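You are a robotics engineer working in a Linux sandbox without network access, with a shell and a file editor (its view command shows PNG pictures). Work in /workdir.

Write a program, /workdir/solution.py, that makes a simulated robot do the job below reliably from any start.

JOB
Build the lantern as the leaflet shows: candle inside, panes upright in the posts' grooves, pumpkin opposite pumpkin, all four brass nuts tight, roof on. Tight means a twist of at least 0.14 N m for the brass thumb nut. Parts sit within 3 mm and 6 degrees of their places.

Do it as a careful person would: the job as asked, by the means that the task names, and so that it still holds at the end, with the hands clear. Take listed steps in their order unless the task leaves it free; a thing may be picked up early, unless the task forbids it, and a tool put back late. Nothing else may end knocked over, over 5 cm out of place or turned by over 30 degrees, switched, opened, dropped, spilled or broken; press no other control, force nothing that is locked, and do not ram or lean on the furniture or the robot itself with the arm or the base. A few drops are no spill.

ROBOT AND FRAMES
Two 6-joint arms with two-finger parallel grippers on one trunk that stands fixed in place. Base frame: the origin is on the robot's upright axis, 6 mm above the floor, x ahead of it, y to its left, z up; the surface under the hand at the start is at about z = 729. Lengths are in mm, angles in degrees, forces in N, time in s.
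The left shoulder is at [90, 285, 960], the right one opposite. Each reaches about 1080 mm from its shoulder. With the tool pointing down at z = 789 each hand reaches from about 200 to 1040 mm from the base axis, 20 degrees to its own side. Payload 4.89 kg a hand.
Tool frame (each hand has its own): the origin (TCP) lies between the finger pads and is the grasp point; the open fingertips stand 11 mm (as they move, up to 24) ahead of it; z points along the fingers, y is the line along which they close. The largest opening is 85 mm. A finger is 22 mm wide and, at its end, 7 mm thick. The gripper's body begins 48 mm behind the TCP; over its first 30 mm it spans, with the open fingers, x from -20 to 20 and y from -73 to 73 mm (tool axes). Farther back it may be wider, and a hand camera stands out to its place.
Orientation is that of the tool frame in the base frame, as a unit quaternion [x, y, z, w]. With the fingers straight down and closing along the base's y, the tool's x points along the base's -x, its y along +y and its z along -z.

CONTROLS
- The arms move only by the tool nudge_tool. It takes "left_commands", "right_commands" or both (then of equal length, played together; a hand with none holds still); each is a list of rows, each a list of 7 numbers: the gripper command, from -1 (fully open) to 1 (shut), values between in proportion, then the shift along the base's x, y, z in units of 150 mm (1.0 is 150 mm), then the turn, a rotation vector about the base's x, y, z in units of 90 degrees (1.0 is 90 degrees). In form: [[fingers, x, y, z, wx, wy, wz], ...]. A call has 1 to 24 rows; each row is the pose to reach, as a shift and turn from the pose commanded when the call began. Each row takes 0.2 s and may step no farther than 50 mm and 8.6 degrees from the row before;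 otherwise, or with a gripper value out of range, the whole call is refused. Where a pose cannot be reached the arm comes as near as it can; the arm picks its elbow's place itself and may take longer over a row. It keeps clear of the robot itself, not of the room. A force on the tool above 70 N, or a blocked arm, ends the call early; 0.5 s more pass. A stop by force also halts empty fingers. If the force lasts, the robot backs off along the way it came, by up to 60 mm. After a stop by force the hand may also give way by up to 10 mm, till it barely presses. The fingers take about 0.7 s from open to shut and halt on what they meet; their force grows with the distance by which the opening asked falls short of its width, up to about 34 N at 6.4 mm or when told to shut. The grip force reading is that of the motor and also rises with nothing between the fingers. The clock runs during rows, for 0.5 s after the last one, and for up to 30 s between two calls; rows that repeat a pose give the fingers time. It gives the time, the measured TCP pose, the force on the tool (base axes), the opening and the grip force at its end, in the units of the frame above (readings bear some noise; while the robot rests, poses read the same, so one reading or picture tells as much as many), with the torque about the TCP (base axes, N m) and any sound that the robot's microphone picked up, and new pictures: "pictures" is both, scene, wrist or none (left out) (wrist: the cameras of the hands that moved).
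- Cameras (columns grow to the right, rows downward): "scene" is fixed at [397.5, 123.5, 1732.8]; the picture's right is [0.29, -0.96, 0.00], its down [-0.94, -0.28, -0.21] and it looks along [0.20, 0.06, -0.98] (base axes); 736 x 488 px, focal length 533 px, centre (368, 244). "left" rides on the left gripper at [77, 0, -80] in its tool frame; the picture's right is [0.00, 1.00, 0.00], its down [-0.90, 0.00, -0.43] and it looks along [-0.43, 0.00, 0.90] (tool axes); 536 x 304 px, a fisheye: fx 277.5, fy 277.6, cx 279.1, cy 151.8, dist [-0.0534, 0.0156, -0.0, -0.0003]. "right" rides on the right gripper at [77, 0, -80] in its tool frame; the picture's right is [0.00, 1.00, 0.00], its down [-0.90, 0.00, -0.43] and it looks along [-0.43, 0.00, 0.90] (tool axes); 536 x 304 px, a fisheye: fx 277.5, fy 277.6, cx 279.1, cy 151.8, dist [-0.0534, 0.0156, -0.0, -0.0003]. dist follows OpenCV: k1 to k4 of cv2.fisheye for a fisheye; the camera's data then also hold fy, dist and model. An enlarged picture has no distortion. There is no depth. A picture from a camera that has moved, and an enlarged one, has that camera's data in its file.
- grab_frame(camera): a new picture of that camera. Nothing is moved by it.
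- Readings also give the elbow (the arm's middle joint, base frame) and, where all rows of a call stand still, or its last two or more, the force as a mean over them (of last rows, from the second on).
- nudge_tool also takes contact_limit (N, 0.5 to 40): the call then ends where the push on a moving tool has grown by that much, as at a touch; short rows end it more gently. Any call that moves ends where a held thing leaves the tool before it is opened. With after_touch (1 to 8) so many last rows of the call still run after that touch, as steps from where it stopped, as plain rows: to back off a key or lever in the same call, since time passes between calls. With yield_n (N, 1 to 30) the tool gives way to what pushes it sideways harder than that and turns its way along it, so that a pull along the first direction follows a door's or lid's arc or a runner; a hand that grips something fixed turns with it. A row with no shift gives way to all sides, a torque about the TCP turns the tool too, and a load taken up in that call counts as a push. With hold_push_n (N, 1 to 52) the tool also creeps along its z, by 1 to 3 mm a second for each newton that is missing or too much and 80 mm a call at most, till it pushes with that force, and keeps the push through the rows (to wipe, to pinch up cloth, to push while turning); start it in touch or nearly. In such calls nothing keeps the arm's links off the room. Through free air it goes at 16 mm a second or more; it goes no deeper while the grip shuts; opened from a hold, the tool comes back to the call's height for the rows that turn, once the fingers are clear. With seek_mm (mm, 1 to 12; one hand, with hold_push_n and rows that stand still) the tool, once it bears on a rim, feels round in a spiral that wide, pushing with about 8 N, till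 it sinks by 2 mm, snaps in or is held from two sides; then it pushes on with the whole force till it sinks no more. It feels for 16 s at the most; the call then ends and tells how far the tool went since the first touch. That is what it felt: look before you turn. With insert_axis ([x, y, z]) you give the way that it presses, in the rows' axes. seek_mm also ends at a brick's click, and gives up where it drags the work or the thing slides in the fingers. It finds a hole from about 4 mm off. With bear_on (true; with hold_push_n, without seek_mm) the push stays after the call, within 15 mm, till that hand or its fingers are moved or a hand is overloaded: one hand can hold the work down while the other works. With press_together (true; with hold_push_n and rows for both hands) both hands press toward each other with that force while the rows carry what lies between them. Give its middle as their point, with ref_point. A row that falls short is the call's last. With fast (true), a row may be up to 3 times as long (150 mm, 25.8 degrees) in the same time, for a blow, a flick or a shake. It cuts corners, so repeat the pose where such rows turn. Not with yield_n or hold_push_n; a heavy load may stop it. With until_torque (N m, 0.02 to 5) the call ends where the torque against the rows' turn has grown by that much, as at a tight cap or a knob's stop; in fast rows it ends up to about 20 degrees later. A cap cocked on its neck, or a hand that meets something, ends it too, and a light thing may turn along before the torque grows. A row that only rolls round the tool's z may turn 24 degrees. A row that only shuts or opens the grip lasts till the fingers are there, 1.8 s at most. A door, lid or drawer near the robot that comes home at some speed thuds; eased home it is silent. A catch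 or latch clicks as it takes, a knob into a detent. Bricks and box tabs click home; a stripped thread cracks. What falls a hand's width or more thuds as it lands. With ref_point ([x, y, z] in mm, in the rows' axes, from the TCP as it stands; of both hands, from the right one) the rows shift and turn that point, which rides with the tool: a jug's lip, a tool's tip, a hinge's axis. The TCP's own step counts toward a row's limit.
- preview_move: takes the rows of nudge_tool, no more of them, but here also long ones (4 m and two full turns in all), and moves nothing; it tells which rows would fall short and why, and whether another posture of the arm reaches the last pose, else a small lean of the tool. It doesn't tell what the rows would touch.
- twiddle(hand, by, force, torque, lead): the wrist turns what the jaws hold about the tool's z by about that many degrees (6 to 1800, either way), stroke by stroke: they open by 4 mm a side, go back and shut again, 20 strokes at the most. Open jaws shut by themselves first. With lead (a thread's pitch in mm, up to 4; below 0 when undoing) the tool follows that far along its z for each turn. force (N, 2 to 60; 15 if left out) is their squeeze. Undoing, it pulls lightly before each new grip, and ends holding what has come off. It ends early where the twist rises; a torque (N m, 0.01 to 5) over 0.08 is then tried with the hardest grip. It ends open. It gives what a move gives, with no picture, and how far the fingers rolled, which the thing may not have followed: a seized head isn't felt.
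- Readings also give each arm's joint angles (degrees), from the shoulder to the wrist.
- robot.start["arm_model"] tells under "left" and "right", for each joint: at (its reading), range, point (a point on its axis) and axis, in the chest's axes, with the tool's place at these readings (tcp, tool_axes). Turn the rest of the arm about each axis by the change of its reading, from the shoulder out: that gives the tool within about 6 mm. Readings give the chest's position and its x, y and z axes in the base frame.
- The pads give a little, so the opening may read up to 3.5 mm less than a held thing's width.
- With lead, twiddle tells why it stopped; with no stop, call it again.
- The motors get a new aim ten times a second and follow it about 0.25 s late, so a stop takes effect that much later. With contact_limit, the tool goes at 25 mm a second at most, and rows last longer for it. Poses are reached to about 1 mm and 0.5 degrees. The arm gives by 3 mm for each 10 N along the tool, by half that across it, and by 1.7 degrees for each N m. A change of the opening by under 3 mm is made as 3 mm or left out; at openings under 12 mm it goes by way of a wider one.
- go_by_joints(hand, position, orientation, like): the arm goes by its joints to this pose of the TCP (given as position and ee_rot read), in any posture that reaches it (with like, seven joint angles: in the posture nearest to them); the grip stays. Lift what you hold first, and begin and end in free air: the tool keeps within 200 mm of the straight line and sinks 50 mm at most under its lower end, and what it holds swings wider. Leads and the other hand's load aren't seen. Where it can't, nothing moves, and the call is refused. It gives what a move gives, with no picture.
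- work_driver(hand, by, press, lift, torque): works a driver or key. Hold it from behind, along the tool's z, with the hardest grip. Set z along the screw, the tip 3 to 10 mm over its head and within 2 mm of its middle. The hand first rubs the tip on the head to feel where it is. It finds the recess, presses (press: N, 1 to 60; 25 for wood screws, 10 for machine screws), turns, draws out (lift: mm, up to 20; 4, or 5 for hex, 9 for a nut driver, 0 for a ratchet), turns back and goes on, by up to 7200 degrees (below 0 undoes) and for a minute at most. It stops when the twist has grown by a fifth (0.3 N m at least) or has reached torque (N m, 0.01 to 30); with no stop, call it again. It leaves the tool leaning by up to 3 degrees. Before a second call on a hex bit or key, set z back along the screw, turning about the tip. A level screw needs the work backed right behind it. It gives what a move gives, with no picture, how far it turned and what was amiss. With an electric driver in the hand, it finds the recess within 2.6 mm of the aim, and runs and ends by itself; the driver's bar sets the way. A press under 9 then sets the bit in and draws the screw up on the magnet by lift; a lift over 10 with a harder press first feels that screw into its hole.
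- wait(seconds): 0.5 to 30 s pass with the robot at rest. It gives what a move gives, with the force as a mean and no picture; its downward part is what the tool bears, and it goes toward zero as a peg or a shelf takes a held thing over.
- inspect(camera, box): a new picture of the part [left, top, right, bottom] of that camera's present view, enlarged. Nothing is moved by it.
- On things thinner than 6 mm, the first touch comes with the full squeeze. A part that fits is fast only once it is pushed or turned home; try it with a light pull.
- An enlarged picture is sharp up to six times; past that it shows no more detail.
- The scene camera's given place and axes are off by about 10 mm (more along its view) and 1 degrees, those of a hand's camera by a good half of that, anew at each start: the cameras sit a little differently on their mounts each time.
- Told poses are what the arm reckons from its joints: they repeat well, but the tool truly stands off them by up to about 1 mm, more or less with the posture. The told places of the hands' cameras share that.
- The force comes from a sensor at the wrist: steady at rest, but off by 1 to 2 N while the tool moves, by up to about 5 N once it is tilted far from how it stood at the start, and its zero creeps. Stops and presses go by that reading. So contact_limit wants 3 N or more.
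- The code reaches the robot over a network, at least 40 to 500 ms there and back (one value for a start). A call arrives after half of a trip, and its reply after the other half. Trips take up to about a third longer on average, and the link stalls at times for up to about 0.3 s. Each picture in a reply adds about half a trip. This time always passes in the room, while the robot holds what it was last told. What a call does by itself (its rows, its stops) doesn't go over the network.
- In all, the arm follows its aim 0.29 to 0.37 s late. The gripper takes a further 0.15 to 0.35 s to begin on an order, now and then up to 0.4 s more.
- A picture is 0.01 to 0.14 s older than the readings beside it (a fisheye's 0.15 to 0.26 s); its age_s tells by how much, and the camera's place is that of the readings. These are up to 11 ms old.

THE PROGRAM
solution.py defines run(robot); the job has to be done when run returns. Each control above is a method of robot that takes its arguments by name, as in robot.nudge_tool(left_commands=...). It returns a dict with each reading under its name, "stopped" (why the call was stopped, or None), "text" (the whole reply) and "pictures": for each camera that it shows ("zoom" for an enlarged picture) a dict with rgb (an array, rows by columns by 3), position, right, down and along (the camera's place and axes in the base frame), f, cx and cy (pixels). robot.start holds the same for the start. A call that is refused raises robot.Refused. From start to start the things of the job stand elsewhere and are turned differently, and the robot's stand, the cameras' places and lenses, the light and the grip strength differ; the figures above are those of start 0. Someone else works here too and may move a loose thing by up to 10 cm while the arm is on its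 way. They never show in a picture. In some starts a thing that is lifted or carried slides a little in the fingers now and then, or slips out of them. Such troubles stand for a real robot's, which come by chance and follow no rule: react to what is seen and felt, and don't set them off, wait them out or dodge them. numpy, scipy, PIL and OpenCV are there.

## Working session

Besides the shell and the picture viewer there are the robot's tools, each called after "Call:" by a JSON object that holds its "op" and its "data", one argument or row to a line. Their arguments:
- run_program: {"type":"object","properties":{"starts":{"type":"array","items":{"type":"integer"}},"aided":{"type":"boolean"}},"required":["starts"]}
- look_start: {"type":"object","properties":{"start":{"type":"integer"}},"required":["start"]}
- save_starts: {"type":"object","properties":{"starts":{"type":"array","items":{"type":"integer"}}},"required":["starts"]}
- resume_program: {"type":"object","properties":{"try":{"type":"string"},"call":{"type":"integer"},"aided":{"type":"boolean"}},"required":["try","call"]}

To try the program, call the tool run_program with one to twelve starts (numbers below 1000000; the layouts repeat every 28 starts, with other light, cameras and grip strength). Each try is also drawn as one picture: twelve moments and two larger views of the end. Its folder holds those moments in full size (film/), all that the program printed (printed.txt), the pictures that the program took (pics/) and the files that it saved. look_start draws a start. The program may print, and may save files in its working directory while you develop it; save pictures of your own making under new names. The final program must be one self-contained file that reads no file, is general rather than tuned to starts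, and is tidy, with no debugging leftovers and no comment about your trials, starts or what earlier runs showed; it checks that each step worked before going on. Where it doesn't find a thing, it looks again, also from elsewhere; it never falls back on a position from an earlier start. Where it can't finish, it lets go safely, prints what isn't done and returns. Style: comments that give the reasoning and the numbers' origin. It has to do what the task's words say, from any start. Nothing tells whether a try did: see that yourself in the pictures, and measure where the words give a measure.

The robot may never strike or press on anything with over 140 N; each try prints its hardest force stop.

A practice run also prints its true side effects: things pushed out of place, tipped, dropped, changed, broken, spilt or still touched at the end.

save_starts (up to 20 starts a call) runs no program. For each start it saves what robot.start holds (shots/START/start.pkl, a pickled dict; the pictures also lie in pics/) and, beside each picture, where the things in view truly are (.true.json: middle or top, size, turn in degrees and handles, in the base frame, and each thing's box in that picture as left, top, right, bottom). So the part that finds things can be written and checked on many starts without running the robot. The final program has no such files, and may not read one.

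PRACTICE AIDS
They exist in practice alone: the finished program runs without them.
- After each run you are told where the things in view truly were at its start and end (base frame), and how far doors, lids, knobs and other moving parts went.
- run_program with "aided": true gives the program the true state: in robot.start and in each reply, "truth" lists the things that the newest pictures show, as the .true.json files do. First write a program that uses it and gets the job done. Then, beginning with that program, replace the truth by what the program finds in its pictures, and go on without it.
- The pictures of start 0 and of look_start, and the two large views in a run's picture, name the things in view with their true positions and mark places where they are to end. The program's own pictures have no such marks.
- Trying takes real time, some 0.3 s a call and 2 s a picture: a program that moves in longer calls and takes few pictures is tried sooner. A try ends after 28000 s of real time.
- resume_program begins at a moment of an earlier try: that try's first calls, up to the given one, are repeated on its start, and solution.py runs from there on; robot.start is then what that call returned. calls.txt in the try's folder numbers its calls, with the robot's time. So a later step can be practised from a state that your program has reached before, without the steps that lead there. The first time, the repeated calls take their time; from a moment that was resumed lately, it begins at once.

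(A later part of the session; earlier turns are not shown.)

```bash
cd /workdir && sed -n 1,430p src/40_job.py
```

```text
# ---------------------------------------------------------------- the job

# Heights over the table.
SWEEP = 285.0   # the TCP for wide pictures; the leaflet leans back out of its way
LOOK = 220.0    # the TCP for a first close picture
CRUISE = 180.0  # the TCP of an empty hand: its tips clear the finished lantern
CARRY = 155.0   # the foot of a carried part: 20 over the nuts
# Places on the table are reckoned from the middle of the leaflet's foot.
SWEEP_ROWS = (-380.0, -220.0, -60.0)  # each picture shows some 300 mm of the table's depth
SWEEP_WIDTH = 540.0
NEXT_TABLE = -410.0  # to the right of that lies someone else's kit

MAX_LEAN = 56.0  # any more, and the wrist comes down to the table
SEATED = 2.0     # seats are felt within 1 mm of their height; the lowest edge is 3 mm over one


class Hunch:
    """Odds on how far beside its measured place an opening truly is, as the tries tell them."""

    PLAY = 0.55
    OFFSETS = np.moveaxis(np.mgrid[-30:31, -30:31], 0, -1) / 10

    def __init__(self, middle, doubt):
        self.odds = (1 + (norm(self.OFFSETS - middle, axis=2) / doubt) ** 2 / 3) ** -3

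    def caught_at(self, offset):
        self.odds *= 1 - 0.9 * np.exp(-(norm(self.OFFSETS - offset, axis=2) / self.PLAY) ** 4)

    def best_try(self):
        chances = ndimage.gaussian_filter(self.odds, 4.0)  # the play and the arm's scatter together
        return self.OFFSETS.reshape(-1, 2)[chances.argmax()]


class Job:
    def __init__(self, robot):
        self.robot = robot
        self.table = 735.0   # the stated height, till the camera has measured it
        # Till the leaflet is seen, the arms go no farther left than they started, nor to full stretch.
        self.corner = Thing(CORNER, pose(800, robot.start["left_position"][1] - SWEEP_WIDTH / 2, self.table))
        self.left, self.right = Hand(robot, "left", self.corner), Hand(robot, "right", self.corner)
        self.hand = self.right
        self.chart = None    # the last sweep
        self.loose = []      # what it suggests is on the table, likeliest first
        self.rack = None     # of the panes
        self.lantern = None  # the base with all that is built on it
        self.built = []      # (shape, seat)
        self.tried = []      # where the hand has reached for a part
        self.open_seats = {shape: list(seats) for shape, seats in STEPS.items()}

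    # -- getting about

    def over(self, place, height):
        return raised(place, self.table + height - place[2, 3])

    def aloft(self, thing):
        """The thing's place, raised to the height at which it is carried."""
        return raised(thing.place, self.table + CARRY - thing.corners[:, 2].min())

    def from_leaflet(self, points):
        return apply(inv(self.corner.place), points)

    def travel(self, place, rest=1):
        """Up, across and down; parts may lie beside the leaflet, so the way leads round its front."""
        hand = self.hand
        height = max(CRUISE, hand.aim[2, 3] - self.table, place[2, 3] - self.table)
        ends = [self.over(end, height) for end in (hand.aim, place)]
        detour = [pose(*-self.corner.place[:2, 0] * max(0, self.from_leaflet(end[:3, 3])[0] + 20)) @ end for end in ends]
        hand.go(ends[0], *detour, ends[1], place, step=30 if hand.load else ROW_MM, rest=rest)

    def park(self):
        """Out to the hand's own side, where the other arm can pass."""
        aside = 30 if self.hand is self.left else -180
        self.travel(self.over(tool_pose(self.hand.shoulder + [300, aside, 0], 0), SWEEP + 80), rest=0)

    def use(self, hand):
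        if hand is not self.hand:
            self.park()
            self.hand = hand

    def hand_for(self, point):
        """The hand that reaches straight down there, else the nearer one, which will have to lean."""
        for hand in (self.left, self.right):
            if hand.reaches(self.over(tool_pose(point, 0), LOOK)):
                return hand
        return min((self.left, self.right), key=lambda hand: norm(point - hand.shoulder))

    def around(self, thing, radius=250):
        """What may hide it or be in the way; a false hint in its very place does neither."""
        return [other for other in (*self.loose, self.lantern)
                if other is not thing and norm(other.middle - thing.middle) < radius
                and other.distance(thing.middle) > 0 and thing.distance(other.middle) > 0]

    # -- finding things

    def sweep(self, attempt=0):
        """Wide pictures from a grid over the table; later attempts shift it."""
        hand, views = self.hand, []
        shift = np.array([(0, 0, SWEEP), (-80, 0, SWEEP), (-40, -120, SWEEP)][attempt % 3])
        columns = np.linspace(SWEEP_WIDTH / 2, -SWEEP_WIDTH / 2, 4 + attempt % 2)
        for x in SWEEP_ROWS:
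            for y in columns:
                self.travel(hand.nearest_station(tool_pose(apply(self.corner.place, shift + (x, y, 0)), 0)), rest=2)
                views.append(hand.wide_view())
            columns = columns[::-1]
        self.chart = TableMap(views, self.table)

    def find_leaflet(self):
        score, place = best([(0.0, None), *self.chart.candidates(LEAFLET, pose(), [("print", 37), ("print", 101)],
                                                                 np.arange(-25, 26))])
        self.note("leaflet", score, untwist(place))
        if score > 0.45:  # one column off, it would match by about 0.35
            self.corner.place = place
        return score > 0.45

    def credit(self, thing):
        """How far a hint may be trusted, from 0 to 1. The leaflet pictures all parts, and the
        rack looks like lying posts between its panes."""
        alike = [self.lantern] * (thing.shape is not BASE) + [self.rack] * (thing.shape is POST)
        if self.corner.distance(thing.corners).min() < -14 or any(other and other.covers(thing) for other in alike):
            return 0.0
        astray = max(0, NEXT_TABLE - self.from_leaflet(thing.middle)[1])
        return (1.0 if thing.upright else 0.8) / (1 + astray / 60)

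    def hints(self, shape):
        """Places where the last sweep shows the shape's colours, likeliest first."""
        found = [(score * self.credit(Thing(shape, place)), Thing(shape, place))
                 for rest, sections in RESTS[shape] if sections
                 for score, place in self.chart.candidates(shape, rest, sections, np.arange(0, 180, 7.5))]
        hints = []
        for score, thing in sorted(found, key=lambda entry: -entry[0]):
            if score > 0.1 and not any(thing.overlaps(other) for other in hints):
                hints.append(thing)
        return hints

    def take_stock(self):
        self.loose = self.hints(RACK)[:1]
        self.rack = next(iter(self.loose), None)
        for shape, seats in self.open_seats.items():
            self.loose += self.hints(shape)[:len(seats) - (self.hand.load is shape)]

    def survey(self, attempt=0):
        self.use(self.left)
        self.sweep(attempt)
        self.take_stock()

    def look_at(self, thing, offset=(-40, 0, 0)):
        station = self.over(tool_pose(thing.middle + offset, 0), SWEEP if self.hand.load else LOOK)
        self.travel(self.hand.nearest_station(station))

    def find_lantern(self):
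        shape = self.lantern.shape if self.lantern else BASE
        doubt = ON_TABLE if self.hand.calibrated else (8, 8, 15, 1, 1, 5)
        for attempt in range(3):
            self.sweep(attempt)
            self.find_leaflet()
            for hint in self.hints(BASE)[:4]:
                thing = Thing(shape, hint.place)
                self.look_at(thing)
                view = self.hand.close_view(thing.corners, 30)
                heights = (0,) if self.hand.calibrated else (-14, 0, 14)
                quality, place = best(recognise(view, Thing(shape, raised(hint.place, height)), 28,
                                                all_turns(shape), doubt, view.held) for height in heights)
                self.note("lantern?", quality, untwist(place))
                if quality > (0.45 if self.built else 0.55):
                    self.lantern = Thing(shape, tilted_like(pose(), place))
                    return
        raise Setback("the lantern's base is not to be seen")

    def calibrate(self, thing):
        """Finds how the camera sits on the hand, from pictures of one thing taken from all round.

        Turning the hand tells the camera's sideways place, leaning it the camera's height, and
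        changing the distance and stepping aside tell its direction.
        """
        hand, views, places = self.hand, [], []
        stations = [(280, 0, 0, 0), (250, -70, 0, 0), (300, -130, 0, 0), (330, -60, 25, 0), (300, 0, 0, 120),
                    (420, 0, 0, 0), (300, 0, -15, 0), (330, 0, 30, 0), (300, 0, 0, -120), (330, 60, 25, 0),
                    (300, 130, 0, 0), (250, 70, 0, 0), (220, 0, 0, 0)]
        for distance, yaw, lean, aside in stations:
            tool = turn(z=yaw) @ turn(y=-lean) @ FINGERS_DOWN
            tool[:3, 3] = thing.place[:3, 3] + BASE.middle - apply(tool @ hand.mount, [-aside, 0, distance])
            if not hand.reaches(tool, spare=15):
                continue
            hand.go(tool, rest=2)
            view = hand.close_view(thing.corners, 20)
            quality, place = recognise(view, thing, 20, [0], (8, 8, 15, 1, 1, 0.5))
            if quality > 0.5:
                views.append(view)
                places.append(place)
                thing.place = tilted_like(thing.place, place)
        if len(views) < 6:
            raise Setback(f"the {thing.shape.name} was lost from sight while the camera was calibrated")
        hand.mount_error, thing.place = solve_mount(views, places, thing)
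        hand.calibrated = True
        self.note("calibrated", len(views), untwist(hand.mount_error), untwist(thing.place))

    def prepare(self):
        self.use(self.left)
        self.find_lantern()
        self.calibrate(self.lantern)
        self.table = self.lantern.place[2, 3]
        self.sweep()
        self.find_leaflet()
        self.take_stock()

    def confirm(self, thing):
        """Looks closely whether a hint is that part, and measures where and how it rests."""
        self.use(self.hand_for(thing.middle))
        hand, shape, blockers = self.hand, thing.shape, self.around(thing)
        span, doubt = (14, ON_TABLE) if hand.calibrated else (26, (8, 8, 15, 1, 1, 5))
        self.look_at(thing)
        views = [hand.close_view(thing.corners, span + 6)]
        quality, place = best(fit_rests(views[0], thing, self.table, span, doubt, blockers))
        share = colour_share(views, Thing(shape, place), blockers)
        self.note(shape.name + "?", quality, share, untwist(place), tilt_of(place))
        if not hand.calibrated:
            if quality < 0.5 or share < 0.35:
                return False
            thing.place = place
            self.calibrate(thing)
            return self.confirm(thing)
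        # One picture won't do for a doubtful fit, nor tell the ends of a fallen nut apart.
        if quality < 0.72 or share < 0.35 or (shape is NUT and tilt_of(place) > 3):
            if views[0].coloured(shape.colour).mean() < 0.015:  # a part fills 3 % of the picture at least
                return False
            for offset in ((-20, 110, 0), (80, 0, 0), (-20, -110, 0)):
                self.look_at(thing, offset)
                views.append(hand.close_view(thing.corners, 28))
            quality, place = fit_anyhow(views, thing, self.table, blockers)
            self.note("  anyhow", quality, untwist(place), tilt_of(place))
            if quality < 0.6:
                return False
        thing.place = place
        if shape is POST and thing.upright:
            thing.place = match_grooves(views[0], place)
        if shape in PANES and not thing.upright:
            thing.place = match_motif(views, thing)
        return True

    def find(self, shape):
        def ease(thing):  # one close neighbour leaves a way to grip it, two may not
            gaps = sorted([norm(other.middle - thing.middle) for other in self.around(thing)] + [70, 70])
            return min(70, gaps[1]) + 50 * thing.upright - 60 * sum(norm(thing.middle - at) < 20 for at in self.tried)

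        for attempt in range(4):
            known = sorted((thing for thing in self.loose if thing.shape is shape), key=ease, reverse=True)
            if attempt == 0:
                hints = known[:1]  # if that one is gone, others may have moved too
            else:
                hints = known + self.hints(shape)[len(known):len(known) + 2 * attempt]
            for thing in hints:
                confirmed = self.confirm(thing)
                self.loose = [thing] * confirmed + [other for other in self.loose if other is not thing]
                if confirmed:
                    return thing
            if attempt < 3:
                self.survey(attempt)
        raise Setback(f"no {shape.name} is to be seen")

    def measure_lantern(self, *newcomers):
        """It stands loose on the table, and gives way to every part that goes in."""
        view = self.hand.close_view(self.lantern.corners)
        blockers, doubt = [*self.around(self.lantern), *view.held, *newcomers], (4, 4, 0.02, 0.005, 0.005, 3)
        for span, turns in ((4, [0]), (20, np.arange(-21, 22, 1.5))):
            quality, place = recognise(view, self.lantern, span, turns, doubt, blockers)
            self.note("  lantern", quality, untwist(inv(self.lantern.place) @ place)[[0, 1, 5]])
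            if quality > 0.42:
                self.lantern.place = place
                return view
        return None

    # -- handling parts

    def awkwardness(self, place, grasp, obstacles):
        """What speaks against a pose of the hand: little room, a lean, a camera that is turned
        away from the robot, and reaching over the next table."""
        hand, body = self.hand, Thing(gripper_shape(round(grasp.width)), place).corners
        if (180 - tilt_of(place) > MAX_LEAN or body[:, 2].min() < self.table - 0.7
                or not all(hand.reaches(raised(place, lift), opening=grasp.opening)
                           for lift in (0, self.table + CRUISE + 60 - place[2, 3]))):
            return np.inf
        *_, yaw, lean_x, lean_y = hand.coordinates(place)
        return ((yaw / 90) ** 2 + (lean_x ** 2 + lean_y ** 2) / 45 ** 2
                + max(0, 12 - hand.clearance(place, grasp.opening, obstacles)) ** 2 / 8
                + max(0, NEXT_TABLE - self.from_leaflet(body)[:, 1].min()) / 15)

    def best_way(self, grasp, targets, obstacles):
        """The awkwardness and the number of the target to which that grasp brings a part best."""
        return min(((self.awkwardness(target @ grasp.place, grasp, obstacles), number)
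                    for number, target in enumerate(targets)), default=(np.inf, 0))

    def obstacles(self, thing=None):
        """Points on all things but that one."""
        return np.vstack([other.skin for other in (self.around(thing, np.inf) if thing else [*self.loose, self.lantern])])

    def free_spots(self, thing):
        """A few bare places, roomy and near the thing, that both this hand and the left one reach."""
        radius, taken = norm((thing.corners - thing.middle)[:, :2], axis=1).max(), self.obstacles(thing)[::5, :2]
        rated, spots = [], []
        for spot, room in self.chart.bare_spots():
            x, y, _ = self.from_leaflet([*spot, 0])
            if room > radius and SWEEP_ROWS[0] - 40 < x < -radius - 60 and abs(y) < -NEXT_TABLE - 80:
                room = min(room, norm(taken - spot, axis=1).min(), radius + 90)
                rated.append((room - 0.05 * norm(spot - thing.middle[:2]), *spot))
        for _, *spot in sorted(rated, reverse=True):
            above = self.over(tool_pose((*spot, 0), 0), LOOK)
            if (len(spots) < 4 and all(norm(np.subtract(spot, other)) > 80 for other in spots)
                    and self.left.reaches(above, spare=40) and self.hand.reaches(above, spare=20)):
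                spots.append(spot)
        return spots

    def stopovers(self, thing, lying):
        """Where a part may be set down: standing, or lying so that the hand can come at it from
        its top end next time."""
        spots, fallen = self.free_spots(thing), None if thing.upright else FALLEN.get(thing.shape)
        spin, tilts = (fallen.spin(thing), [90] if lying else fallen.stands) if fallen else (0, [] if lying else [0])
        beds = [pose(*spot, self.table, yaw) for spot in spots for yaw in range(0, 360, 30)]
        if lying:
            obstacles, next_time = self.obstacles(thing), tool_pose((30, 0, 30), 0, (0, 45, 0))
            beds = [bed for bed in beds if self.awkwardness(bed @ next_time, GRASPS[CANDLE][0], obstacles) < 3]
        return [bed @ tipped(thing.shape, tilt, spin) for tilt in tilts for bed in beds]

    def plan(self, thing):
        """The least awkward grasp, and the part's stopover if it cannot go straight to a seat."""
        shape, obstacles = thing.shape, self.obstacles(thing)
        grasps = GRASPS[shape] + (FALLEN[shape].grasps(thing) if shape in FALLEN and not thing.upright else [])
        picking = {grasp: grasp.risk + self.awkwardness(thing.place @ grasp.place, grasp, obstacles) for grasp in grasps}

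        def best_pair(grasps, targets):
            least, pair = np.inf, (None, None)
            for grasp in sorted(grasps, key=picking.get):
                if picking[grasp] < least - 0.5:
                    placing, number = self.best_way(grasp, targets, obstacles)
                    if picking[grasp] + placing < least:
                        least, pair = picking[grasp] + placing, (grasp, targets[number])
            return least, pair

        seats = [self.lantern.place @ way for _, way in self.ways_in(shape) if self.hand is self.left]
        _, (grasp, _) = best_pair([grasp for grasp in grasps if grasp.straight], seats)
        least, choice = picking.get(grasp, np.inf), (grasp, None)
        for extra, lying in ((4, False), (14, True)):  # 8 stands for a gap of 4 mm, 18 for none
            if extra < least:
                cost, pair = best_pair(grasps, self.stopovers(thing, lying))
                if extra + cost < least:
                    least, choice = extra + cost, pair
        self.note("  cost", least, *([self.hand.coordinates(place @ choice[0].place) for place in (thing.place, choice[1])] if choice[1] is not None else []))
        if np.isinf(least):
            raise Setback(f"the {shape.name} cannot be gripped where it is")
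        return choice

    def pick(self, thing, grasp):
        hand, shape = self.hand, thing.shape

        def short_by(distance):
            place = thing.place @ grasp.place
            return pose(*-distance * pad_axes(place)[:3, 1]) @ place

        def approach(place):
            if hand.feel(place):
                raise Setback(f"the hand touched something on its way to the {shape.name}")

        hand.opening = grasp.opening
        outlook = short_by(35 + max(-10, thing.corners[:, 2].max() - short_by(0)[2, 3]))
        self.travel(self.over(outlook, max(CRUISE, outlook[2, 3] - self.table)), rest=0)
        approach(outlook)
        # Someone may have moved it meanwhile; from here it is also measured best.
        quality, place = recognise(hand.close_view(thing.corners), thing, 2, [0], ON_TABLE, self.around(thing))
        change = untwist(inv(thing.place) @ place)
        self.note("  again", quality, change)
        thing.place = place if shape.period else place @ turn(z=-change[5])
        if quality < 0.5 or (shape.period and norm(change[3:]) > 10):
            raise Setback(f"the {shape.name} is not as it was seen")
        approach(short_by(3))
        hand.settle(short_by(0), np.zeros(3), tolerance=0.6)
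        grip = inv(hand.tool) @ thing.place
        hand.set_fingers(0)
        self.note("  gripped", hand.width, untwist(grip @ grasp.place), hand.force)
        if abs(hand.width - grasp.width) > 2.5:
            raise Setback(f"the jaws read {hand.width} mm, which is not the {shape.name}")
        # The pads centre it and square it up between them.
        hand.grip = twist(untwist(grip @ grasp.place) * [1, 0, 1, 0, 1, 0]) @ inv(grasp.place)
        hand.load, hand.grasp, hand.source = shape, grasp, thing.place
        self.loose.remove(thing)
        hand.go(raised(hand.aim, 25), step=8)
        self.lift(step=25)

    def lift(self, step):
        hand = self.hand
        hand.go(self.aloft(Thing(hand.load, hand.aim @ hand.grip)) @ inv(hand.grip), step=step)

    def holds(self):
        return self.hand.load and self.hand.width > self.hand.grasp.width - 3

    def view_load(self):
        hand = self.hand
        if not self.holds():
            raise Setback(f"the {hand.load.name} has slipped out")
        return hand.close_view(apply(hand.tool @ hand.grip, hand.load.corners), 14)

    def measure_load(self):
        """Checks that the part is still held, and measures how.

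        One picture tells depth only to about 2 mm, so the simplest account that fits is taken.
        """
        view = self.view_load()
        quality, place = fit_load(view, [(across, 0) for across in range(-2, 3)], AS_GRIPPED)
        quality, place = best([(quality + 0.05, place), fit_slide(view)])
        free, knocked = recognise(view, Thing(view.load, place), 10, np.arange(-15, 16, 1.5), KNOCKED, frame=pad_axes(view.tool))
        self.note("  load", untwist(inv(view.tool) @ place @ inv(view.grip)), quality, free, untwist(inv(place) @ knocked), self.hand.width)
        if free > quality and (quality < 0.5 or norm(untwist(inv(place) @ knocked)[3:]) > 1.5):
            quality, place = free, knocked
        if quality < 0.45:
            raise Setback(f"the {view.load.name} has turned in the fingers")
        self.hand.grip = inv(view.tool) @ place

    def measure_slide(self):
        """A part that seems to stop short may only have slid down in the fingers."""
        view = self.view_load()
        (part,) = view.held
        quality, place = fit_slide(view, [self.lantern])
        slide = (part.place - place)[2, 3]
        self.note("  slide", quality, slide)
        if quality > 0.5 and abs(slide) > 0.9:  # any less is the scatter of a fit
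            self.hand.grip = view.grip = inv(view.tool) @ raised(part.place, -slide)
        return view

    def follow_socket(self, view, target):
        """Where the socket under the held post is now: the post drags the base along by its rod."""
        seat = inv(self.lantern.place) @ target
        quality, place = recognise(view, Thing(BASE, self.lantern.place), 3, [0], (2, 2, 0.02, 0.005, 0.005, 0.5),
```

```bash
cd /workdir && sed -n 431,900p src/40_job.py
```

```text
                                   view.held + self.parts())
        self.note("  socket", quality, (place @ seat - target)[:2, 3])
        if quality > 0.5:
            self.lantern.place = place
        return self.lantern.place @ seat

    def carry(self, target):
        self.travel(self.aloft(Thing(self.hand.load, target)) @ inv(self.hand.grip))

    def lower(self, target, catches, doubt=0.5, tries=8):
        """Feels the held part straight down onto the target; tells whether it got there.

        Where it catches on an edge, it is lifted and tried a little to the side, since sliding it
        would drag the lantern along.
        """
        hand, offset = self.hand, np.zeros(2)

        def tool_at(height):
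            return pose(*offset, height) @ target @ inv(hand.grip)

        def miss():
            return (hand.tool @ hand.grip - target)[:3, 3]

        hunch, lowest = Hunch(offset, doubt), max(catches, default=3)
        start = lowest + 4
        while tries:
            hand.settle(tool_at(start), hand.grip[:3, 3])
            heights = [start]
            while heights[-1] > -4:  # a stop takes 0.3 s, so it goes at 5 mm/s near every edge
                gap = min(heights[-1] - edge for edge in (*catches, 0) if heights[-1] - edge > -4)
                heights.append(heights[-1] - np.clip(gap - 4, 1, 25))
            hand.play([tool_at(height) for height in heights[1:]], contact_limit=TOUCH)
            if not self.holds():
                break
            view = self.measure_slide() if miss()[2] > SEATED else None
            height = miss()[2]
            self.note("  lowered", offset, miss()[:2], height, untwist(inv(target) @ hand.tool @ hand.grip)[3:])
            if height <= SEATED:
                return height > -3.3  # else it has met nothing
            on_rim = hand.load is POST and height < 6 < max(catches, default=0)
            if on_rim:
                target = self.follow_socket(view, target)
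            if height < lowest - 5:  # it has passed an edge, so this offset was about right
                hunch = Hunch((0, 0), 0.3) if on_rim else Hunch(miss()[:2], 0.6)
                lowest, tries = height, max(tries, 10)
            hunch.caught_at(miss()[:2])
            offset, start, tries = hunch.best_try(), height + 2.5, tries - 1
            hand.go(raised(hand.aim, 4))
        return False

    def let_go(self):
        hand = self.hand
        hand.set_fingers(min(WIDE_OPEN, hand.width + 11) if hand.opening == 0 else hand.opening)
        hand.load = None
        hand.go(self.over(hand.aim, max(CRUISE + 20, hand.aim[2, 3] - self.table)), step=20)
        hand.opening = WIDE_OPEN

    def set_down(self, target):
        shape = self.hand.load
        self.carry(target)
        self.measure_load()
        self.lower(target, [RACK_TOP - RACK_FLOOR] * (shape in PANES))
        self.loose.insert(0, Thing(shape, target))
        self.let_go()

    # -- building

    def parts(self):
        return [Thing(shape, self.lantern.place @ seat) for shape, seat in self.built]

    def opening_for(self, shape, seat, view):
        """Where a part has to go in: panes follow their two posts, nuts their rod, the roof the frame."""
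        target, parts, shifts = self.lantern.place @ seat, self.parts(), []
        guide = POST if shape in PANES else FRAME if shape is ROOF else None
        guides = [part for part in parts if part.shape is guide and norm((part.middle - target[:3, 3])[:2]) < 50]
        for part in [Thing(TIP, target)] if shape is NUT else guides:
            if shape is NUT:
                quality, place = fit([view], part, (1, 1, 0.02, 0.02, 0.02, 0.02), view.held)
            else:
                blockers = [other for other in parts if other is not part] + [Thing(BASE, self.lantern.place)]
                quality, place = fit([view], part, (0.5, 0.5, 0.05, 0.4, 0.4, 1.5), blockers + view.held)
            shifts.append(apply(place - part.place, 2 * part.shape.middle)[:2].clip(-1.3, 1.3) * (quality > 0.5))
        self.note("  guides", *shifts)
        return pose(*np.mean(shifts, axis=0)) @ target if shifts else target

    def ways_in(self, shape):
        """Every open seat for that part, in each of the turns that it may have: (number, seat)."""
        return [(number, way) for number, seat in enumerate(self.open_seats[shape]) for way in equivalents(shape, seat)]

    def insert(self):
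        """Brings the held part to a seat. Gives the seat's number and place."""
        hand, shape = self.hand, self.hand.load
        ways, stop = self.ways_in(shape), THREAD_START * (shape is NUT)
        for doubt, tries in ((0.5, 6), (0.7, 8), (1.0, 12)):
            cost, choice = self.best_way(hand.grasp, [self.lantern.place @ way for _, way in ways], self.obstacles())
            if not np.isfinite(cost):
                break
            seat = ways[choice][1]
            self.carry(self.lantern.place @ seat)
            self.measure_load()
            view = self.measure_lantern()
            if not view:
                self.find_lantern()
                self.take_stock()
                continue
            target = raised(self.opening_for(shape, seat, view), stop)
            # A part that slips out on its way in may well have fallen into place.
            if self.lower(target, np.subtract(CATCHES[shape], stop), doubt, tries) or not self.holds():
                return ways[choice]
            self.lift(step=10)
        raise Setback(f"the {shape.name} does not go in")

    def screw_down(self):
        """Runs the held nut down its rod and tightens it. Gives the twist that it got.

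        The lantern would turn along before the nut is tight, so the hand presses it onto the
        table meanwhile: the arm's give makes 3 N of each mm.
        """
        hand, grasp = self.hand, self.hand.grasp
        nut = (hand.tool @ hand.grip)[:3, 3]
        # A first turn about the nut's own axis catches the thread, however it sits in the fingers.
        hand.go(*[pose(*nut, -angle) @ pose(*-nut) @ hand.aim for angle in (20, 40, 60)])
        hand.load = None
        gap, heading = THREAD_START - PITCH / 6, hand.heading(nut)
        lowest = self.table + FRAME_TOP + grasp.place[2, 3] + 1
        slack, twists, felt = [], [0.0, 0.0], []

        def tool_at(roll, press=0.0):
            return tool_pose((*nut[:2], lowest + max(gap, 0) - press), heading + roll)

        def rolled():
            return hand.coordinates(hand.aim)[3] - heading

        def roll_to(end, opening, press=0.0, step=ROLL_DEGREES, **options):
            hand.opening, start = opening, tool_at(rolled(), press)
            return hand.play([hand.aim, hand.aim, start, *hand.path(start, tool_at(end, press), step_degrees=step)], **options)

        def wind_back(limit):
            """Goes back by whole flats of the nut, as near to that roll as they allow."""
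            roll_to(limit - (limit - rolled()) % NUT.period, grasp.opening)
            slack.append(hand.torque[2])

        for _ in range(12):  # 7 strokes would do
            wind_back(166)
            start = rolled()
            # Noise alone reaches 0.05 N m. A stop comes 0.3 s late, so the last strokes are slow.
            stopped = roll_to(-150, 0, 1.5, ROLL_DEGREES if gap > 1 else ROW_DEGREES, until_torque=0.1)
            gap -= PITCH * (start - rolled()) / 360
            self.note("  stroke", gap, bool(stopped), hand.torque[2], hand.force, hand.width)
            if abs(hand.width - grasp.width) > 2.5:
                raise Setback("the nut has come off its rod")
            # The stop has undone it a little. It is tightened in steps of about 0.06 N m; if the
            # pads slide over the corners twice before that is done, a quick swing takes it farther.
            for swing in (0, 0, 68, 68) if stopped else ():
                wind_back(20)
                for step in (swing, 7, 7, 7, 7, 7, 7):
                    roll_to(rolled() - step, 0, 3.5)
                    twists = sorted([*twists, hand.torque[2] - np.mean(slack[-6:])])
                    felt.append(hand.torque[2] - np.mean(slack[-6:]))
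                    if twists[-2] > 1.35 * TIGHT:  # the highest reading may be noise
                        self.note("  twist", np.array(felt), hand.force, hand.width)
                        return twists[-2]
                self.note("  twist", np.array(felt), hand.force, hand.width); felt = []
                if twists[-1] < 0.7 * TIGHT:  # not on the frame yet
                    break
            if twists[-2] > 0.8 * TIGHT:
                break
        return twists[-2]

    def check(self, shape, seat):
        """Looks whether the part sits where it should."""
        for aside in (0, 80, -80):
            self.look_at(Thing(BASE, pose(y=aside) @ self.lantern.place))
            part = Thing(shape, self.lantern.place @ seat)
            if not self.measure_lantern(part):
                self.find_lantern()
            part.place = self.lantern.place @ seat
            view = self.hand.close_view(part.corners)
            turns = all_turns(shape) if shape is NUT else [0]
            quality, place = recognise(view, part, 2, turns, (0.7, 0.7, 0.3, 0.5, 0.5, 3), [self.lantern])
            share = colour_share([view], Thing(shape, place), [self.lantern])
            off = inv(part.place) @ place
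            self.note("  sits", quality, share, untwist(off), self.hand.reading["clock"])
            if quality > max(0.45, 0.8 - share) and norm(apply(off, shape.middle) - shape.middle) < 3 and tilt_of(off) < 6:
                return
        raise Setback(f"the {shape.name} is not on its seat")

    def add_part(self, shape):
        """Puts one such part on the lantern, or at least where it can be gripped for that."""
        thing = self.find(shape)
        self.tried.append(thing.middle)
        grasp, stopover = self.plan(thing)
        self.pick(thing, grasp)
        if stopover is not None:
            self.set_down(stopover)
            return
        number, seat = self.insert()
        if shape is NUT and self.screw_down() < TIGHT:
            self.faults.append("a nut is not tight")
        self.let_go()
        self.check(shape, seat)
        del self.open_seats[shape][number]
        self.built.append((shape, seat))
        self.lantern.shape = Shape("lantern", period=360)
        for part in ((BASE, pose()), *self.built):
            self.lantern.shape.include(*part)

    def empty_hand(self):
        """A part that is still held goes back where it came from, by feel alone if need be."""
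        hand = self.hand
        with contextlib.suppress(Setback):
            if self.holds():
                self.set_down(hand.source)
        if self.holds():
            hand.feel(self.over(hand.aim, 20))
        self.let_go()

    def persist(self, task, done, attempts):
        """Works at a task till it is done. After a setback, anything may lie elsewhere."""
        troubled = False
        for _ in range(attempts):
            try:
                if troubled:
                    self.empty_hand()
                    if self.left.calibrated:
                        self.survey()
                troubled = False
                self.checkpoint()
                task()
            except Setback as setback:
                print(f"Setback: {setback}.")
                troubled = True
            if done():
                return True
        return False

    def build(self):
        going = self.persist(self.prepare, lambda: self.loose, 3)
        for shape, seats in self.open_seats.items():
            going = going and self.persist(lambda: self.add_part(shape), lambda: not seats, 8 + 3 * len(seats))
        for step in ([] if going else [self.empty_hand]) + [self.park]:
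            with contextlib.suppress(Setback):
                step()
        self.faults += [f"{len(seats)} x {shape.name} not fitted" for shape, seats in self.open_seats.items() if seats]
        print("Not done: " + ", ".join(self.faults) + "." if self.faults else "The lantern is built.")


def run(robot):
    Job(robot).build()
```

```bash
cd /workdir && cat dev/build.sh dev/rec.py dev/hooks.py tmp/quick.py tmp/induce.py tmp/full.py dev/digest.py
```

```text
#!/bin/bash
# usage: build.sh [extra files]  -> solution.py ; lib.py is the plain library
cd /workdir; cat src/*.py > dev/lib.py; cat src/*.py "$@" > solution.py; python3 -m py_compile solution.py

import pickle as _pickle, sys as _sys
class Rec:
    """dev only: records each call and reply"""
    def __init__(s,robot,keep_rgb=False):
        s._r=robot; s.start=robot.start; s.Refused=robot.Refused; s._f=open('log.pkl','wb'); s.n=0; s.keep=keep_rgb; s.tag=None
        s._dump('start',{},robot.start)
    def _dump(s,name,kw,r):
        import cv2
        r=dict(r); pics={}
        for c,p in (r.get('pictures') or {}).items():
            p=dict(p); p['rgb']=cv2.imencode('.png',p['rgb'])[1]; pics[c]=p
        r['pictures']=pics
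        _pickle.dump((s.n,name,kw,r,s.tag),s._f); s._f.flush()
    def __getattr__(s,name):
        fn=getattr(s._r,name)
        def call(**kw):
            r=fn(**kw); s.n+=1; s.last=r; s._dump(name,kw,r); return r
        return call

np.set_printoptions(precision=2,suppress=True,linewidth=200,formatter={'float':lambda x:f'{x:.2f}'})
SHAPES={s.name:s for s in (BASE,POST,PUMPKIN,LEAF,CANDLE,FRAME,ROOF,NUT,RACK)}
import builtins as _b
_notes=open('notes.txt','w'); _short=[]
def _note(self,*a):
    _b.print(self.robot.n,*[f'{x:.2f}' if isinstance(x,(float,np.floating)) else x for x in a],file=_notes,flush=True)
Job.note=_note
def print(*a):
    _b.print('!!',*a,file=_notes,flush=True); _b.print(*[str(x)[:150] for x in a])
def _checkpoint(job):
    if not job.loose: return
    st=dict(table=job.table,corner=job.corner.place,loose=[(t.shape.name,t.place) for t in job.loose],lantern=job.lantern.place,built=[(s.name,p) for s,p in job.built],
        seats={s.name:v for s,v in job.open_seats.items()},hand=job.hand.side,
        hands={h.side:{k:v for k,v in h.__dict__.items() if k not in('robot','load','corner','grasp')} for h in(job.left,job.right)},
        views=[(dict(v.picture,rgb=cv2.imencode('.png',v.picture['rgb'])[1]),v.hand.side) for v in job.chart.views] if getattr(job,'_saved',None) is not job.chart else job._savedn)
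    if isinstance(st['views'],list): job._saved,job._savedn=job.chart,job.robot.n
    for h in st['hands'].values(): h.pop('lens'); h['reading']={k:v for k,v in h['reading'].items() if k!='pictures'}
    with open('states.pkl','ab') as f: _pickle.dump((job.robot.n,st),f)
    job.note('checkpoint')
Job.checkpoint=_checkpoint
def resumed_job(robot,run,call):
    """a Job as it was at that checkpoint of an earlier try"""
    robot.start=_pickle.load(open(f'/workdir/runs/{run}/log.pkl','rb'))[3]
    for p in robot.start['pictures'].values(): p['rgb']=cv2.imdecode(p['rgb'],1)
    job=Job(Rec(robot)); S={}
    with open(f'/workdir/runs/{run}/states.pkl','rb') as f:
        while f.peek(1): n,s=_pickle.load(f); S[n]=s
    st=S[call]; job.table=st['table']; job.loose=[Thing(SHAPES[n],p) for n,p in st['loose']]; job.built=[(SHAPES[n],p) for n,p in st['built']]
    job.lantern=Thing(Shape('lantern'),st['lantern'])
    for part in ((BASE,pose()),*job.built): job.lantern.shape.include(*part)
    job.open_seats={SHAPES[n]:v for n,v in st['seats'].items()}; job.hand=getattr(job,st['hand'])
    for side,d in st['hands'].items(): getattr(job,side).__dict__.update(d)
    V=st['views'] if isinstance(st['views'],list) else S[st['views']]['views']
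    V=[View(dict(p,rgb=cv2.imdecode(p['rgb'],1)),getattr(job,side)) for p,side in V]
    for v in V: v.opening=85
    job.chart=TableMap(V,job.table); job.find_leaflet(); job.rack=[t for t in job.loose if t.shape is RACK][0]
    return job
_recognise=recognise
def recognise(view,thing,*a,**k):
    q,p=_recognise(view,thing,*a,**k)
    with open('fits.pkl','ab') as f: _pickle.dump((view.hand.robot.n,thing.shape.name,thing.place,p,q,view.hand.mount_error),f)
    return q,p
_screw,_check=Job.screw_down,Job.check
def screw_down(job):
    hand=job.hand; nut=(hand.tool@hand.grip)[:3,3]
    hand.go(*[pose(*nut,-angle)@pose(*-nut)@hand.aim for angle in (20,40,60)]); return 1
def check(job,shape,seat):
    return _check(job,shape,raised(seat,4.6) if shape is NUT else seat)
Job.screw_down,Job.check=screw_down,check
_pick=Job.pick
def pick(job,thing,grasp):
    _pick(job,thing,grasp); hand=job.hand; shape=thing.shape; seen=job.__dict__.setdefault('_dropped',set()); key=(shape,len(job.open_seats[shape]))
    rng=np.random.default_rng(int(abs(thing.place[1,3])*100))
    if key in {(CANDLE,1),(POST,4),(POST,1),(PUMPKIN,2),(LEAF,2),(LEAF,1),(NUT,4),(NUT,3),(NUT,1)}-seen and grasp.straight:
        seen.add(key); job.note('DROP')
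        if rng.random()<(.5 if shape in PANES else .1):
            rows=hand.path(hand.aim,pose(-200,60)@hand.aim,step=15)[:5]; hand.opening=grasp.opening+10; hand.play(rows)
        else:
            hand.go(raised(hand.aim,-rng.uniform(0,50)-70*(shape is NUT))@turn(y=rng.uniform(15,40)*(shape is NUT))); hand.set_fingers(grasp.opening+10)
        hand.set_fingers(0)
Job.pick=pick
def run(robot):
    Job(Rec(robot)).build()
"""digest.py run [start] [-q]: one line per part; -q only lines with something unusual"""
import sys,glob,re
quiet='-q' in sys.argv; A=[a for a in sys.argv if a!='-q']
for fn in sorted(glob.glob(f'/workdir/runs/{int(A[1]):03d}_start{A[2] if len(A)>2 else "*"}/notes.txt')):
    print('==',fn.split('/')[-2]); line=''; tw=[]
    def flush():
        if not quiet or re.search(r'!!|ANY|TURN|<',line) or line.count(' v')>4: print(line)
    for l in open(fn):
        w=l.replace('[',' ').replace(']',' ').split()
        if l.startswith('!!'): line+=' !!'+l[2:].strip().replace('Setback: ','')[:90]; continue
        if len(w)<2: continue
        k=w[1]
        if k=='checkpoint': flush(); line=w[0]
        elif '?' in l: a,b=l.split('?'); b=b.split(); line+=f' {a.split(None,1)[1].split()[0]}?{b[0][1:]}'+(f'/{b[1][1:]}'+(f't{float(w[-1]):.0f}' if float(w[-1])>1 else '') if '[' not in b[1] else '')
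        elif k=='anyhow': line+=f' ANY{w[2][1:]}t{float(w[-1]):.0f}'
        elif k=='again': line+=f' ag{w[2][1:]}({w[3]} {w[4]})' if float(w[2])<.7 or max(abs(float(x)) for x in w[3:5])>1.2 else ''
        elif k=='load': f=[float(x) for x in w[2:]]; line+=f' TURN(q{f[6]}|q{f[7]} {f[11]} {f[12]} {f[13]})' if max(map(abs,f[11:14]))>1.4 and f[7]>f[6] else f' SLID(q{f[6]} {f[0]} {f[2]})' if abs(f[2])>1.4 else f' L{f[6]}' if f[6]<.6 else ''
        elif k=='slide': line+=f' s({w[2][1:]} {w[3]})' if abs(float(w[3]))>.9 or float(w[2])<.5 else ''
        elif k=='stroke': line+=f' gap{w[2]}' if w[3]=='True' else ''
        elif k=='lantern': line+=f' lan{w[2][1:]}({w[3]} {w[4]} {w[5]})' if float(w[2])<.5 or max(abs(float(x)) for x in w[3:6])>2.5 else ''
        elif k=='lowered': line+=f' v{float(w[6]):.0f}'
        elif k=='sits': f=[float(x) for x in w[2:]]; line+=(f' sits{w[2][1:]}/{w[3]}' if f[0]<.6 or f[1]<.4 else ' ok')+(f'({f[2]} {f[3]} {f[4]})' if max(map(abs,f[2:5]))>2 else '')
        elif k=='twist': f=sorted(float(x) for x in l[l.index('[')+1:l.index(']')].split()); line+=f' tw{f[-1]:.2f}x{len(f)}'; tw.append(f[-1])
        elif k=='calibrated': line+=' cal'+w[2]
        elif k=='leaflet': line+=' leaflet'+w[2][1:]
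        elif k=='DROP': line+=' DROP'
        elif k=='cost':
            f=[float(x) for x in w[2:]]
            if len(f)>1: line+=f' stop{f[0]:.0f}(y{f[4]:.0f} l{(f[5]**2+f[6]**2)**.5:.0f}>l{(f[11]**2+f[12]**2)**.5:.0f})'
        elif k not in('gripped','guides','socket'): line+=' <'+l.split(None,1)[1].strip()[:60]+'>'
    print(line,'twists',*tw)
```

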